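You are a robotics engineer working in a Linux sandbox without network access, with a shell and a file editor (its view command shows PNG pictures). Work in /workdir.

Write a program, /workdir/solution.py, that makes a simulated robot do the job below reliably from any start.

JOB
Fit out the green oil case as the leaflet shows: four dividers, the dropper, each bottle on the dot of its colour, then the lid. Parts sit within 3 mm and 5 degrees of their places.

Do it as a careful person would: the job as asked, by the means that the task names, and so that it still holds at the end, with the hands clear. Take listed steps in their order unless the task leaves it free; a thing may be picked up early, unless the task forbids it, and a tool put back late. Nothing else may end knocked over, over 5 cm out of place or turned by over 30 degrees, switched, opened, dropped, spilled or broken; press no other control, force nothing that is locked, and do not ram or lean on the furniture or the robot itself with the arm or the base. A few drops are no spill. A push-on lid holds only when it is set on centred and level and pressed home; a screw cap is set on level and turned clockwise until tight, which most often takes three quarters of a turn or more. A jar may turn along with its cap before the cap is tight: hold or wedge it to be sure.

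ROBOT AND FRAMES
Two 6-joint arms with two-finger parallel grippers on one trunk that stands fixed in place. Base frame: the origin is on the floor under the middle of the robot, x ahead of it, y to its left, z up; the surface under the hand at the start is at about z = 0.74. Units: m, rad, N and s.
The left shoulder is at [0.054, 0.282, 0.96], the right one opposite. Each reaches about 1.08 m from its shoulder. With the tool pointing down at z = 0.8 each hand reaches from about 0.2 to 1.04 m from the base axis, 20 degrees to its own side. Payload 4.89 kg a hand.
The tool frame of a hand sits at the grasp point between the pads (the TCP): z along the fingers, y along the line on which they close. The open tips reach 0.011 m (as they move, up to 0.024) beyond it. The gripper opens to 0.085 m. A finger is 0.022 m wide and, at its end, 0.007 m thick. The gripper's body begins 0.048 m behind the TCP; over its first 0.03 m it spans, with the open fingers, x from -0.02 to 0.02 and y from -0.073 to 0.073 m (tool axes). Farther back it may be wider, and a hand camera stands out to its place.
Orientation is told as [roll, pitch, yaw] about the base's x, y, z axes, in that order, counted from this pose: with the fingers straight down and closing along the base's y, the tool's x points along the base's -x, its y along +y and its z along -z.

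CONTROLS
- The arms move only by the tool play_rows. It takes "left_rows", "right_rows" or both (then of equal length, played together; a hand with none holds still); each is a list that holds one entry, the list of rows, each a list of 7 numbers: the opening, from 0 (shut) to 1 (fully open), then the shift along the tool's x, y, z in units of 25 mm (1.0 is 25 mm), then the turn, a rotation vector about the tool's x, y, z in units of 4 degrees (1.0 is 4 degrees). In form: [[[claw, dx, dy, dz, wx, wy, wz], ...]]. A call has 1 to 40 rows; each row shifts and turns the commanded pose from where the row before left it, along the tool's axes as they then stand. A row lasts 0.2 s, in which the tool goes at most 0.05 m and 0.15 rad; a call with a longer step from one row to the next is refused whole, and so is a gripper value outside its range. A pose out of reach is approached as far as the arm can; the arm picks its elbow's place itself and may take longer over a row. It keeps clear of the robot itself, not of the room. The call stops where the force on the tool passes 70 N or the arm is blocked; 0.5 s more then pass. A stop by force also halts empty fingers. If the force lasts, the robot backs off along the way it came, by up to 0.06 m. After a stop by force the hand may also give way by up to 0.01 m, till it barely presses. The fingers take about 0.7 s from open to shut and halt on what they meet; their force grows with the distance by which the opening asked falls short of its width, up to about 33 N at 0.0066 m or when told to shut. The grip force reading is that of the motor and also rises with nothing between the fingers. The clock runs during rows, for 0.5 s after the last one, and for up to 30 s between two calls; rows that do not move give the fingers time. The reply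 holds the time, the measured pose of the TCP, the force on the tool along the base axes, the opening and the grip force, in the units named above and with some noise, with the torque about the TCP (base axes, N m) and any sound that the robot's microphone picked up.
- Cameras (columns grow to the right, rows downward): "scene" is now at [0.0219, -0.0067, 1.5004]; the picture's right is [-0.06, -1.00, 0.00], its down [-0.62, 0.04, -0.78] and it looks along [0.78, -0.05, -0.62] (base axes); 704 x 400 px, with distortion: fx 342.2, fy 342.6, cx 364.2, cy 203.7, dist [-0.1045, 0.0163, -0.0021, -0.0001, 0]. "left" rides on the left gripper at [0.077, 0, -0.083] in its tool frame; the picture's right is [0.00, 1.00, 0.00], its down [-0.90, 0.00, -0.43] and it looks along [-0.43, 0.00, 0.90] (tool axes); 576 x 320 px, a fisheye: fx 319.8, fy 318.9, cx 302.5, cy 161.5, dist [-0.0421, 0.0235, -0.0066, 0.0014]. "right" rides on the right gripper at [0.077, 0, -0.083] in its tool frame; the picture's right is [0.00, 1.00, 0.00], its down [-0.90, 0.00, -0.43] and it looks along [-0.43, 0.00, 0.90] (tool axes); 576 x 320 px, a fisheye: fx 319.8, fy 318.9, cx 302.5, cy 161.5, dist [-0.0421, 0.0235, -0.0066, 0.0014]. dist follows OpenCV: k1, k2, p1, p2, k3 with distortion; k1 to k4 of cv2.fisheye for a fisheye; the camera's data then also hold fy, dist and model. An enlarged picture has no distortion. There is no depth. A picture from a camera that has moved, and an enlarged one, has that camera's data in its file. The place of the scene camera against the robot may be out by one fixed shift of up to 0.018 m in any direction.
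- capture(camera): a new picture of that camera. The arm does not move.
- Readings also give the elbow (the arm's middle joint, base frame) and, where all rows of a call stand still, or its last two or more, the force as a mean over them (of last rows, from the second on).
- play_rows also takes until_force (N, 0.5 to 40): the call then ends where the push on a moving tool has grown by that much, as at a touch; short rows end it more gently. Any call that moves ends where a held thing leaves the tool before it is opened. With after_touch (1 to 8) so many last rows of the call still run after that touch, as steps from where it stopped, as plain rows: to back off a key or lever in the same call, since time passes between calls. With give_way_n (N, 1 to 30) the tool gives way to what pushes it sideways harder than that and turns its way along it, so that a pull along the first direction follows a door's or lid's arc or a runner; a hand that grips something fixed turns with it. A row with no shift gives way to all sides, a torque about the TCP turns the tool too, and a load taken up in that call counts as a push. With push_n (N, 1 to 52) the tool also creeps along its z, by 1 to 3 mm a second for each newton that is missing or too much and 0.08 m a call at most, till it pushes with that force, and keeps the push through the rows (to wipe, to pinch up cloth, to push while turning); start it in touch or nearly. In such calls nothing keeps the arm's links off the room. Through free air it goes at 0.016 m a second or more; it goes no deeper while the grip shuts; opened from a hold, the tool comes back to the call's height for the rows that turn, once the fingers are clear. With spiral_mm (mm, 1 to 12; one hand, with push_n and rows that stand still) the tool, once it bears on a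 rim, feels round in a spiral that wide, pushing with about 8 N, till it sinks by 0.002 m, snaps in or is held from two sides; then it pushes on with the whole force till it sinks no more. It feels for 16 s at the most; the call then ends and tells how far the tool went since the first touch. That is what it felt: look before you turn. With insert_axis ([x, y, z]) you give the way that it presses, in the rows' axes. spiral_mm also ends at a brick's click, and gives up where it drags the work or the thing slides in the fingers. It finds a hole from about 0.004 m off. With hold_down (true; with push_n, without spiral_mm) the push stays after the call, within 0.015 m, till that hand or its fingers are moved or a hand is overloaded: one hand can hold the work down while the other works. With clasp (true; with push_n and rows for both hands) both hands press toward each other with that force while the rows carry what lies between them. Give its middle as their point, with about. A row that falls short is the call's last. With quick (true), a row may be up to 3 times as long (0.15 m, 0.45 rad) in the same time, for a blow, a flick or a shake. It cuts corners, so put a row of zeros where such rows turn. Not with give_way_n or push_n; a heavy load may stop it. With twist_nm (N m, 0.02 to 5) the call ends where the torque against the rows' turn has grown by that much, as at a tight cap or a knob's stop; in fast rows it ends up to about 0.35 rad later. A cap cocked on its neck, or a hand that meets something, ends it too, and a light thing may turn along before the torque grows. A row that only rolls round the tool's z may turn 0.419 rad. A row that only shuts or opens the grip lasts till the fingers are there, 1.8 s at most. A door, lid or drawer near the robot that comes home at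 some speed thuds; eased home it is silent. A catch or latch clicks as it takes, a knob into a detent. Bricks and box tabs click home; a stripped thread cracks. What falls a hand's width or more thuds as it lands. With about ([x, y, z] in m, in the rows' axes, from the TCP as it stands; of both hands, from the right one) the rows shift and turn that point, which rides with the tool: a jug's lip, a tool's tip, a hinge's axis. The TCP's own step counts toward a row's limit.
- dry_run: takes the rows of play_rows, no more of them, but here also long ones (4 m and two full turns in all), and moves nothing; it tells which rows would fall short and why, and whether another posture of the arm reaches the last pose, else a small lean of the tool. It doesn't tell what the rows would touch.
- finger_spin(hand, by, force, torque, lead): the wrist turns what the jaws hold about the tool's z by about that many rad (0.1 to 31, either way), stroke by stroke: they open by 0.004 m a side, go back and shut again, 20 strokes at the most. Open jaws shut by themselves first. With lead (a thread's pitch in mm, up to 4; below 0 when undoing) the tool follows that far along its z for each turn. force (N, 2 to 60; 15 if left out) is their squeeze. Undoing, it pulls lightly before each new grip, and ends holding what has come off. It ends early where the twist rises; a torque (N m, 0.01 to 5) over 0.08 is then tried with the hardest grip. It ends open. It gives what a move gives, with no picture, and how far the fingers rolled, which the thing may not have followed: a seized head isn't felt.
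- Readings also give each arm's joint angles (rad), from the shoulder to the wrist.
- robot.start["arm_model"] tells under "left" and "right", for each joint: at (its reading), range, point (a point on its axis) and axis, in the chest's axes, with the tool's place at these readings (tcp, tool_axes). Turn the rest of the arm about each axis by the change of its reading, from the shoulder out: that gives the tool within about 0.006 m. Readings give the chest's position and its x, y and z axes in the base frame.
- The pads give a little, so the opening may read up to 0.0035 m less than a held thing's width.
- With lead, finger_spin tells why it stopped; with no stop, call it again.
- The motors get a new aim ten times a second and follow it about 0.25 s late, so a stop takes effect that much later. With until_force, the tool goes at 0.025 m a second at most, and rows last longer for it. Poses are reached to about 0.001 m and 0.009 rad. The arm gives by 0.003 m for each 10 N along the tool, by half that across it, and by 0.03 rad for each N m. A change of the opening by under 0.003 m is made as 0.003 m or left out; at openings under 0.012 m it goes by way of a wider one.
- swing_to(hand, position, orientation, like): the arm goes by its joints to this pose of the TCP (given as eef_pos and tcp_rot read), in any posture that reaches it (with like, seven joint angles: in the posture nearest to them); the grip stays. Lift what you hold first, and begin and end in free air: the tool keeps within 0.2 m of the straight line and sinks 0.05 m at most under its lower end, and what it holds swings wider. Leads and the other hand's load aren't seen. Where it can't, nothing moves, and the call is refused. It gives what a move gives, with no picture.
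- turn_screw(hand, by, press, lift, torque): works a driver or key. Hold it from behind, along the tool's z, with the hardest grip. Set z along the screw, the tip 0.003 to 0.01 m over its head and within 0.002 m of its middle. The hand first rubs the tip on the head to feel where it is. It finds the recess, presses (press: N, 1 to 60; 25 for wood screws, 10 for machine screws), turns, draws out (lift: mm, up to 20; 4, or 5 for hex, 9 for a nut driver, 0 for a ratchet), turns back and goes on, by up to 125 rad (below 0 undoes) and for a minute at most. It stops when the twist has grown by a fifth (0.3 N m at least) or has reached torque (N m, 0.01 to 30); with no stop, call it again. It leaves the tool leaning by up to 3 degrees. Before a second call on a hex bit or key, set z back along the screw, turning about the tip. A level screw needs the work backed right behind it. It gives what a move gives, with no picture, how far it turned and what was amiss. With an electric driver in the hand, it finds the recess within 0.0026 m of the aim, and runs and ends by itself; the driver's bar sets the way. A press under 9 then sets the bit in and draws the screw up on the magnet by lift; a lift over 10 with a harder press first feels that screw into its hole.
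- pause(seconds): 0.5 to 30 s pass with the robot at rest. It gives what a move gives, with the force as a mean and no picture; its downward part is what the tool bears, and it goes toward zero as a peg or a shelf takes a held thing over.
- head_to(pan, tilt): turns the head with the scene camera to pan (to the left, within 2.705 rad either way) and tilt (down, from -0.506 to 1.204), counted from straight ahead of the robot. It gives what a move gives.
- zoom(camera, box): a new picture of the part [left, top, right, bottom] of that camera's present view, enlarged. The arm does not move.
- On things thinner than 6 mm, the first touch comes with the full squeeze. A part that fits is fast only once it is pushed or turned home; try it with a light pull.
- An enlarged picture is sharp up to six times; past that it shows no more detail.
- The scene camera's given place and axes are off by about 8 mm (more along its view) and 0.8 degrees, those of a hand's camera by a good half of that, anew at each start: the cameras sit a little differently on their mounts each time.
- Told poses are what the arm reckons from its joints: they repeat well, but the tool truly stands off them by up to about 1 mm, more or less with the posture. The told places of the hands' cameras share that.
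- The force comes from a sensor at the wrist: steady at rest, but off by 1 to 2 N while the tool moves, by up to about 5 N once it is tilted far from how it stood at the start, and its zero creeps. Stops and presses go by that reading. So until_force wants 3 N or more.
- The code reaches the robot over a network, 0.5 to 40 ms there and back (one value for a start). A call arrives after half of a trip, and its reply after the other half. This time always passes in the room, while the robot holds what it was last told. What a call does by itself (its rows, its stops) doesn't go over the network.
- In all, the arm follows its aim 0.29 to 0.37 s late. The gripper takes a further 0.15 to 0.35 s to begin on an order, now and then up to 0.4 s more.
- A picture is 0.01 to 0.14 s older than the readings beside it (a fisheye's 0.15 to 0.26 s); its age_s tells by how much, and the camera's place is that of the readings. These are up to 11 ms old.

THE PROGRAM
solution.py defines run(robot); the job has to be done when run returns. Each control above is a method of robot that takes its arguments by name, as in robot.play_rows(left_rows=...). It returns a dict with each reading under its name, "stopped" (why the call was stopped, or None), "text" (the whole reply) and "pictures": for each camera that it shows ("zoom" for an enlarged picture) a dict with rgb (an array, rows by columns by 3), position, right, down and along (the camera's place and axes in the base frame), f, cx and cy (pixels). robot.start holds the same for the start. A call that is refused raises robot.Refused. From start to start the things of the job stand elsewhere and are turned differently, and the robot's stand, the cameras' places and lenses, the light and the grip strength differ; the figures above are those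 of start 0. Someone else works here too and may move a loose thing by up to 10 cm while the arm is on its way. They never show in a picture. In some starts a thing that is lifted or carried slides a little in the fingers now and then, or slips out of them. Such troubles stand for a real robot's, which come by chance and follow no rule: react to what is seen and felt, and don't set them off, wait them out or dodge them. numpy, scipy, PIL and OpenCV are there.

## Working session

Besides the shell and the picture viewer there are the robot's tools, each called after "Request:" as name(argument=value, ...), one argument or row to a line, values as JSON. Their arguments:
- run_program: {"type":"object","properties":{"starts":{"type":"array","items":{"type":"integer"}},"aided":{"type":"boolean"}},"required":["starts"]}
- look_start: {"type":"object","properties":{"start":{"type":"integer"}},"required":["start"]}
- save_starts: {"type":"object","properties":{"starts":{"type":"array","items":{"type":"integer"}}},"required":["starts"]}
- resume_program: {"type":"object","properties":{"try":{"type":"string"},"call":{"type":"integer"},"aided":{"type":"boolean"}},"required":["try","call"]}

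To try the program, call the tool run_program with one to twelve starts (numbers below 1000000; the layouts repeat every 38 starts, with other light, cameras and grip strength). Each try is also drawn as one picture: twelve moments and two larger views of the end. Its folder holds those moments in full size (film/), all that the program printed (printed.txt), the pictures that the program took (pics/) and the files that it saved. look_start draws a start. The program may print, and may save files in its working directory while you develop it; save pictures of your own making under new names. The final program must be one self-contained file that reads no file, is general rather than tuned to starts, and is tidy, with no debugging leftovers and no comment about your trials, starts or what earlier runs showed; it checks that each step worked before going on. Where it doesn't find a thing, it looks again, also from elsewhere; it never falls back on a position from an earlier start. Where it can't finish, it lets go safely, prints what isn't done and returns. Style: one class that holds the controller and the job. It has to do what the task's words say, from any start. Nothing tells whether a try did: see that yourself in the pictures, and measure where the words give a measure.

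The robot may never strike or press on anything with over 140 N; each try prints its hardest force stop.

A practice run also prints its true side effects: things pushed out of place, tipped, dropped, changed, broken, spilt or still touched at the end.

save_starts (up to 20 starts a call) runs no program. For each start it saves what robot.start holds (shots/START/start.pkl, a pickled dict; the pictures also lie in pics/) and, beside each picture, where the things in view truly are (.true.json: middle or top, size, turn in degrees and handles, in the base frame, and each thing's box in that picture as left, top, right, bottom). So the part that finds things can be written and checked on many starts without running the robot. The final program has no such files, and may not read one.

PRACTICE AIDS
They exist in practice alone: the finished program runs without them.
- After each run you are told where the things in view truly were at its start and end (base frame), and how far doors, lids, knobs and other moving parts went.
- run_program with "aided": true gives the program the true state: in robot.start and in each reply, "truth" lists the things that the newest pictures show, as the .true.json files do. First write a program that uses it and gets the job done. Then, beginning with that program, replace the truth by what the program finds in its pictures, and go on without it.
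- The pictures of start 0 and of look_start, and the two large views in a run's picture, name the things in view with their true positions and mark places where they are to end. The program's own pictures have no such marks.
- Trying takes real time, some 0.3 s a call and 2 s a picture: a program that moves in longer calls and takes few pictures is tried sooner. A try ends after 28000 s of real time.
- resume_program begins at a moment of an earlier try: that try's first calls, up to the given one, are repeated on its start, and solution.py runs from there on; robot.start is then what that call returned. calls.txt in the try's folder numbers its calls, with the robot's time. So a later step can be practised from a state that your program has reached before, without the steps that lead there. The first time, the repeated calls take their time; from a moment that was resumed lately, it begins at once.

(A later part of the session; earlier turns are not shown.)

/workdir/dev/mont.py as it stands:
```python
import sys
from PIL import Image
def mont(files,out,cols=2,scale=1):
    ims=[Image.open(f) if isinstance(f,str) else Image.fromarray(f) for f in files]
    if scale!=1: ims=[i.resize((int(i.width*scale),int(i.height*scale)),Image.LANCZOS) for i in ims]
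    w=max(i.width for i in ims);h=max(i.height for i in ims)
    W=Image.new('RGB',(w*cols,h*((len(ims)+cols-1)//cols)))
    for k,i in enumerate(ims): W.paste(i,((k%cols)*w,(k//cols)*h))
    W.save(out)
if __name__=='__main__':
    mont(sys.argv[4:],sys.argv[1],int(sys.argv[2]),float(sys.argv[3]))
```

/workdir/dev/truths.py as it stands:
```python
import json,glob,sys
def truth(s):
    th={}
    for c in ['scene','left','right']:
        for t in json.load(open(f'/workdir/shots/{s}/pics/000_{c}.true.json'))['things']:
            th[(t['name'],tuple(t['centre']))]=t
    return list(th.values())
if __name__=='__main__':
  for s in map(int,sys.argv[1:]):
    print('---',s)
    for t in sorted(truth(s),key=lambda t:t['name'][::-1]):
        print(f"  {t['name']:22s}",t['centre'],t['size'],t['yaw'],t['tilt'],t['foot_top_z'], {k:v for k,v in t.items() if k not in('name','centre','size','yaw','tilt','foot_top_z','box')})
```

View /workdir/view/a.png

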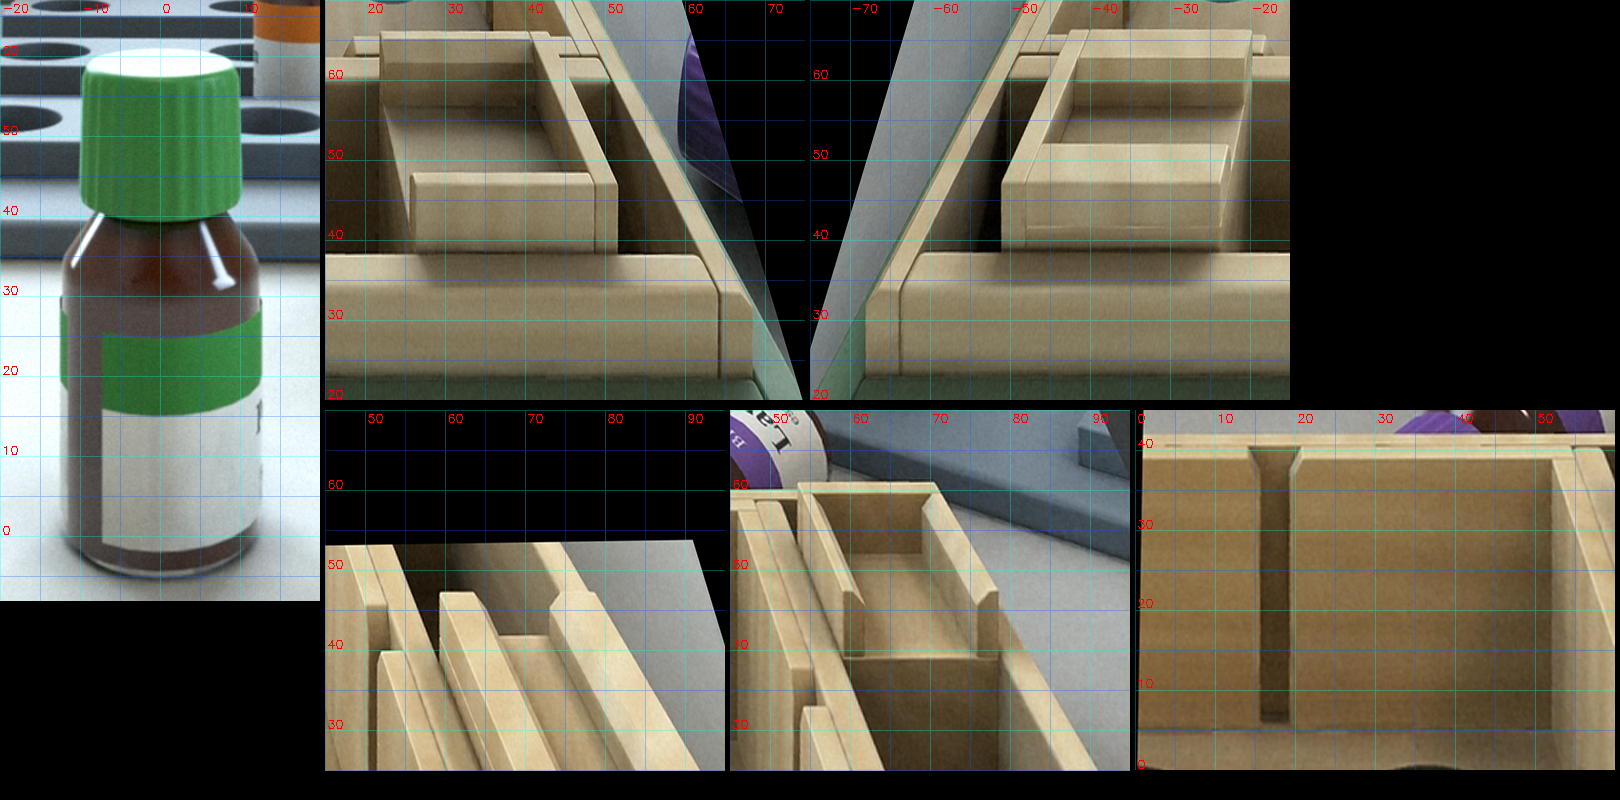

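```bash
cd /workdir
mkdir -p dev/src; cat > dev/core0.py <<'E'
from types import SimpleNamespace
import cv2
import numpy as np
from numpy.linalg import inv, norm
from scipy.spatial.transform import Rotation
MM=0.001; DEG=np.pi/180; TABLE=0.74
X,Y,Z=np.eye(3)
DOWN=np.diag([-1.,1.,-1.])
def turn(v): return Rotation.from_rotvec(v).as_matrix()
def rotvec(R): return Rotation.from_matrix(R[:3,:3]).as_rotvec()
def unit(v): return v/norm(v,axis=-1,keepdims=True)
def frame(p=(0,0,0),R=np.eye(3)):
    T=np.eye(4); T[:3,:3]=R; T[:3,3]=p; return T
def carry(T,P): return np.asarray(P)@T[:3,:3].T+T[:3,3]
def wrap(a): return (a+np.pi)%(2*np.pi)-np.pi
UPPER,FORE,SIDE,WRIST,HAND=0.425,0.392,0.134,0.1,0.242
class Core:
    def __init__(s,robot):
        s.robot=robot; s.state=robot.start; s.opening={'left':0.085,'right':0.085}; s.log=[]
        s.mount={h:inv(s.tool(h))@s.cam(robot.start['pictures'][h]) for h in s.opening}
    def cam(s,p):
        return frame(p['position'],Rotation.from_matrix(np.array([p['right'],p['down'],p['along']]).T).as_matrix())
    def tool(s,h): return frame(s.state[h+'_eef_pos'],Rotation.from_euler('xyz',s.state[h+'_tcp_rot']).as_matrix()@DOWN)
    def ik(s,h,T):
        sg=1 if h=='right' else -1
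        base=np.array([0.06,-0.42*sg,0.96]); W=T[:3,3]-HAND*T[:3,2]-base
        r=np.hypot(W[0],W[1])
        if r<0.2: return None
        phi=np.arctan2(W[1],W[0])-np.arcsin(sg*SIDE/r); Rz=turn(Z*phi)
        W=W@Rz; Rl=Rz.T@T[:3,:3]; z=Rl[:,2]; e=unit(np.cross(z,Y)); psi=np.arctan2(-e[2],e[0])
        A=W-WRIST*e; d2=A[0]**2+A[2]**2; c=(d2-UPPER**2-FORE**2)/(2*UPPER*FORE)
        if abs(c)>1: return None
        el=np.arccos(c); sh=np.arctan2(A[0],A[2])-np.arctan2(FORE*np.sin(el),UPPER+FORE*np.cos(el))
        roll=np.arcsin(z[1]); Rw=(turn(Y*psi)@turn(X*roll)@DOWN).T@Rl
        return np.array([phi,sh,el,psi,roll,np.arctan2(Rw[1,0],Rw[0,0])])
    def fk(s,h,q):
        sg=1 if h=='right' else -1
        phi,sh,el,psi,roll,spin=q; Rz=turn(Z*phi)
        A=UPPER*np.array([np.sin(sh),0,np.cos(sh)])+FORE*np.array([np.sin(sh+el),0,np.cos(sh+el)])+sg*SIDE*Y
        R=turn(Y*psi)@turn(X*roll)@DOWN@turn(Z*spin)
        return frame(np.array([0.06,-0.42*sg,0.96])+Rz@(A+WRIST*turn(Y*psi)[:,0]+HAND*R[:,2]),Rz@R)
    def play(s,h,poses,rest=2,**kw):
        rows=[]; T=s.tool(h); c=min(1,s.opening[h]/0.0853)
        for P in poses:
            D=inv(T)@P; rows.append([c,*(D[:3,3]/0.025),*(rotvec(D)/(4*DEG))]); T=P
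        rows+=[[c]+[0]*6]*rest
        for k in range(0,len(rows),40):
            s.state=s.robot.play_rows(**{h+'_rows':[np.array(rows[k:k+40],float).tolist()]},**kw)
            if s.state['stopped']: print('STOP',s.state['stopped']); break
    def travel(s,h,T):
        a,b=s.ik(h,s.tool(h)),s.ik(h,T); n=1
        while True:
            P=[s.tool(h)]+[s.fk(h,a+(b-a)*(k+1)/n) for k in range(n)]
            m=max(max(norm(B[:3,3]-A[:3,3])/0.047,norm(rotvec(inv(A)@B))/0.14) for A,B in zip(P,P[1:]))
            if m<=1: break
            n=int(np.ceil(n*m))
        s.play(h,P[1:])
        if s.state['stopped']: print('   at',np.round(s.ik(h,s.tool(h)),2),s.state[h+'_joint angles'],'to',np.round(b,2))
E
cat dev/core0.py > solution.py; cat >> solution.py <<'E'
import pickle
def run(robot):
    s=Core(robot); truth={}
    def note(r):
        for t in r.get('truth',[]):
            k=t['name']
            if 'divider' in k: k+=str(round(t['centre'][0],2))
            truth[k]=t
    note(robot.start)
    for h in ('left','right'):
        q=s.ik(h,s.tool(h)); print(h,np.round(q,3),s.state[h+'_joint angles'],np.abs(s.fk(h,q)-s.tool(h)).max())
    def pic(h,tag,half=None):
        p0=robot.start['pictures'][h]
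        r=robot.capture(camera=h) if half is None else robot.zoom(camera=h,box=[p0['cx']-half,max(0,p0['cy']-half),p0['cx']+half,min(320,p0['cy']+half)])
        note(r)
        p=dict(list(r['pictures'].values())[0]); p['rgb']=cv2.imencode('.png',p['rgb'])[1]; p.update(tag=tag,cam=h,tool=s.tool(h),width=s.state[h+'_width'],truth=r['truth']); s.log.append(p)
    def lookat(h,pt,dist,yaw,els=(25,30,35,40,45,50,55)):
        for el in els:
            R=turn(Z*yaw*DEG)@DOWN@turn(Y*(25.4-el)*DEG)
            C=R@s.mount[h][:3,:3]; T=frame(np.array(pt)-dist*C[:,2]-R@s.mount[h][:3,3],R)
            q=s.ik(h,T)
            if q is not None and q[2]>0.25 and T[2,3]>0.84 and abs(q[5])<2.9: s.travel(h,T); return True
        print('no view',h,pt,yaw); return False
    s.travel('left',frame([0.4,0.35,1.05],DOWN))
    s.travel('right',frame([0.4,-0.4,1.05],DOWN))
    r=robot.capture(camera='scene'); note(r); p=dict(r['pictures']['scene']); p['rgb']=cv2.imencode('.png',p['rgb'])[1]; p.update(tag='scene',cam='scene',truth=r['truth']); s.log.append(p)
    c=np.array(truth['oil case']['centre'])
    for h in ('right','left'):
        sg=1 if h=='right' else -1
        lookat(h,[0.82,0,0.76],0.40,sg*15,(20,25,30)); pic(h,'over'); pic(h,'overz',160)
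        for yaw,dist in ((0,0.24),(70,0.24),(-60,0.24),(20,0.33)):
            if lookat(h,c,dist,sg*yaw,(25,30,35,40,45) if yaw else (25,30,35,40)): pic(h,'case',36/dist)
        if h=='right':
            lookat(h,[0.85,-0.32,0.76],0.40,0,(20,25,30)); pic(h,'over'); pic(h,'overz',160)
            lookat(h,[0.72,-0.32,0.76],0.33,0,(15,20,25,30)); pic(h,'overz',160)
            lookat(h,[0.96,-0.22,0.76],0.33,10,(20,25,30,35,40)); pic(h,'overz',160)
            lookat(h,[0.96,-0.42,0.76],0.33,0,(20,25,30,35,40)); pic(h,'overz',160)
            ts=[t for t in truth.values() if 'dropper' in t['name']]+sorted([t for t in truth.values() if 'bottle' in t['name']],key=lambda t:(not 20<t['tilt']<80,'frank' not in t['name'],-t['tilt']))[:3]
            for t in ts:
                for yaw in (-10,50):
                    if lookat(h,t['centre'],0.21,yaw): pic(h,t['name'],100)
            s.travel('right',frame([0.6,-0.3,1.0],DOWN))
            s.travel('right',frame([0.4,-0.4,1.05],DOWN))
        else:
            lookat(h,[0.85,0.32,0.76],0.40,0,(20,25,30)); pic(h,'over'); pic(h,'overz',160)
            d=np.mean([t['centre'] for t in truth.values() if 'divider' in t['name']],0)
            for yaw in (-90,0):
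                if lookat(h,d,0.21,yaw): pic(h,'div',135)
            for yaw in (-45,0):
                if lookat(h,np.array(truth['oil case lid']['centre'])+[0,0,0.01],0.27,yaw): pic(h,'lid',150)
    pickle.dump((s.log,truth),open('log.pkl','wb'))
E
```

```text
(no output)
```

Request:
run_program(
  starts=[4,16],
  aided=true,
)

```text
start 4: the program ran to its end; ended at 81 s after 61 calls; force stops 0; side effects: none; picture: runs/006_start4/film.png
truly, at the start (base frame, m): oil case middle [0.885, -0.074, 0.764], turned -175.0 degrees; pale divider middle [0.786, 0.272, 0.763], turned -91.0 degrees; dark divider middle [0.84, 0.271, 0.763], turned -91.0 degrees; pale divider middle [0.759, 0.273, 0.763], turned -91.0 degrees; dark divider middle [0.813, 0.272, 0.763], turned -91.0 degrees; glass dropper middle [0.865, -0.415, 0.762], turned -90.0 degrees; lavender bottle middle [0.831, -0.228, 0.777], turned -104.0 degrees; eucalyptus bottle middle [0.678, -0.332, 0.77], turned 169.0 degrees; tea tree bottle middle [0.887, -0.167, 0.767], turned 46.0 degrees; peppermint bottle middle [0.653, -0.189, 0.77], turned -148.0 degrees; lemon bottle middle [0.979, -0.351, 0.777], turned 151.0 degrees; mandarin bottle middle [0.82, -0.358, 0.777], turned 100.0 degrees; clove bottle middle [0.627, -0.292, 0.77], turned -124.0 degrees; geranium bottle middle [0.831, -0.284, 0.777], turned 99.0 degrees; frankincense bottle middle [1.009, -0.417, 0.77], turned -103.0 degrees; oil case lid middle [1.002, 0.323, 0.78], turned -142.0 degrees
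truly, at the end (base frame, m): oil case middle [0.885, -0.074, 0.764], turned -175.0 degrees; pale divider middle [0.786, 0.272, 0.763], turned -91.0 degrees; dark divider middle [0.84, 0.271, 0.763], turned -91.0 degrees; pale divider middle [0.759, 0.273, 0.763], turned -91.0 degrees; dark divider middle [0.813, 0.272, 0.763], turned -91.0 degrees; glass dropper middle [0.865, -0.415, 0.762], turned -90.0 degrees; lavender bottle middle [0.831, -0.228, 0.777], turned -104.0 degrees; eucalyptus bottle middle [0.678, -0.332, 0.77], turned 169.0 degrees; tea tree bottle middle [0.887, -0.167, 0.767], turned 46.0 degrees; peppermint bottle middle [0.653, -0.189, 0.77], turned -148.0 degrees; lemon bottle middle [0.979, -0.351, 0.777], turned 151.0 degrees; mandarin bottle middle [0.82, -0.358, 0.777], turned 100.0 degrees; clove bottle middle [0.627, -0.292, 0.77], turned -124.0 degrees; geranium bottle middle [0.831, -0.284, 0.777], turned 99.0 degrees; frankincense bottle middle [1.009, -0.417, 0.77], turned -103.0 degrees; oil case lid middle [1.002, 0.323, 0.78], turned -142.0 degrees
left [-1.180e-01  3.360e-01  1.401e+00  1.000e-03 -3.000e-03 -1.210e-01] [0.117, 0.337, 0.0, 1.4, 1.735, 1.567, 0.12] 2.220446049250313e-16
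right [-0.956 -0.289  2.161 -0.     0.    -0.956] [-0.956, -0.29, 0.0, 2.162, 1.873, 1.571, -0.956] 7.431007759657497e-17
no view left [ 0.885 -0.074  0.764] 60

start 16: the program ran to its end; ended at 86 s after 63 calls; force stops 0; side effects: none; picture: runs/006_start16/film.png
truly, at the start (base frame, m): oil case middle [0.786, 0.072, 0.764], turned 91.0 degrees; pale divider middle [0.722, 0.343, 0.763], turned -93.0 degrees; dark divider middle [0.776, 0.34, 0.763], turned -93.0 degrees; pale divider middle [0.695, 0.344, 0.763], turned -93.0 degrees; dark divider middle [0.749, 0.341, 0.763], turned -93.0 degrees; glass dropper middle [0.896, -0.341, 0.751], turned 158.0 degrees; lavender bottle middle [0.782, -0.281, 0.777], turned 32.0 degrees; eucalyptus bottle middle [0.613, -0.104, 0.77], turned 123.0 degrees; tea tree bottle middle [0.848, -0.128, 0.777], turned -95.0 degrees; peppermint bottle middle [0.639, -0.33, 0.77], turned 175.0 degrees; lemon bottle middle [0.844, -0.086, 0.77], turned 86.0 degrees; mandarin bottle middle [0.942, -0.217, 0.777], turned 152.0 degrees; clove bottle middle [0.702, -0.147, 0.777], turned 7.0 degrees; geranium bottle middle [0.906, -0.087, 0.77], turned -141.0 degrees; frankincense bottle middle [0.756, -0.06, 0.752], turned -179.0 degrees; oil case lid middle [0.881, 0.435, 0.779], turned 174.0 degrees
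truly, at the end (base frame, m): oil case middle [0.786, 0.072, 0.764], turned 91.0 degrees; pale divider middle [0.722, 0.343, 0.763], turned -93.0 degrees; dark divider middle [0.776, 0.34, 0.763], turned -93.0 degrees; pale divider middle [0.695, 0.344, 0.763], turned -93.0 degrees; dark divider middle [0.749, 0.341, 0.763], turned -93.0 degrees; glass dropper middle [0.896, -0.341, 0.751], turned 158.0 degrees; lavender bottle middle [0.782, -0.281, 0.777], turned 32.0 degrees; eucalyptus bottle middle [0.613, -0.104, 0.77], turned 123.0 degrees; tea tree bottle middle [0.848, -0.128, 0.777], turned -95.0 degrees; peppermint bottle middle [0.639, -0.33, 0.77], turned 175.0 degrees; lemon bottle middle [0.844, -0.086, 0.77], turned 86.0 degrees; mandarin bottle middle [0.942, -0.217, 0.777], turned 152.0 degrees; clove bottle middle [0.702, -0.147, 0.777], turned 7.0 degrees; geranium bottle middle [0.906, -0.087, 0.77], turned -141.0 degrees; frankincense bottle middle [0.756, -0.06, 0.752], turned -179.0 degrees; oil case lid middle [0.881, 0.435, 0.779], turned 174.0 degrees
left [-0.069  0.223  1.505 -0.     0.    -0.07 ] [0.07, 0.223, 0.0, 1.504, 1.728, 1.571, 0.07] 2.220446049250313e-16
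right [ 0.026  0.189  1.607 -0.     0.     0.026] [0.026, 0.188, 0.0, 1.607, 1.796, 1.571, 0.026] 1.1102230246251565e-16
```

```bash
cd /workdir; ls runs
```

```text
003_start0
004_start0
005_start0
006_start16
006_start4
```

```bash
cd /workdir; cat > dev/dlog.py <<'E'
import pickle,cv2,glob
def load(d):
    L,T=pickle.load(open(d+'/log.pkl','rb'))
    for p in L: p['rgb']=cv2.imdecode(p['rgb'],1)
    return L,T
E
cd dev; python3 - <<'E'
from dlog import *; from mont import mont
for s,o in ((4,'a'),(16,'b')):
    L,T=load(f'../runs/006_start{s}')
    mont([p['rgb'] for p in L if p['tag'] not in('scene','over','case')][1:]+[p['rgb'] for p in L if p['tag']=='case'][:2],f'../view/{o}.png',5,0.55)
E
```

```text
(no output)
```

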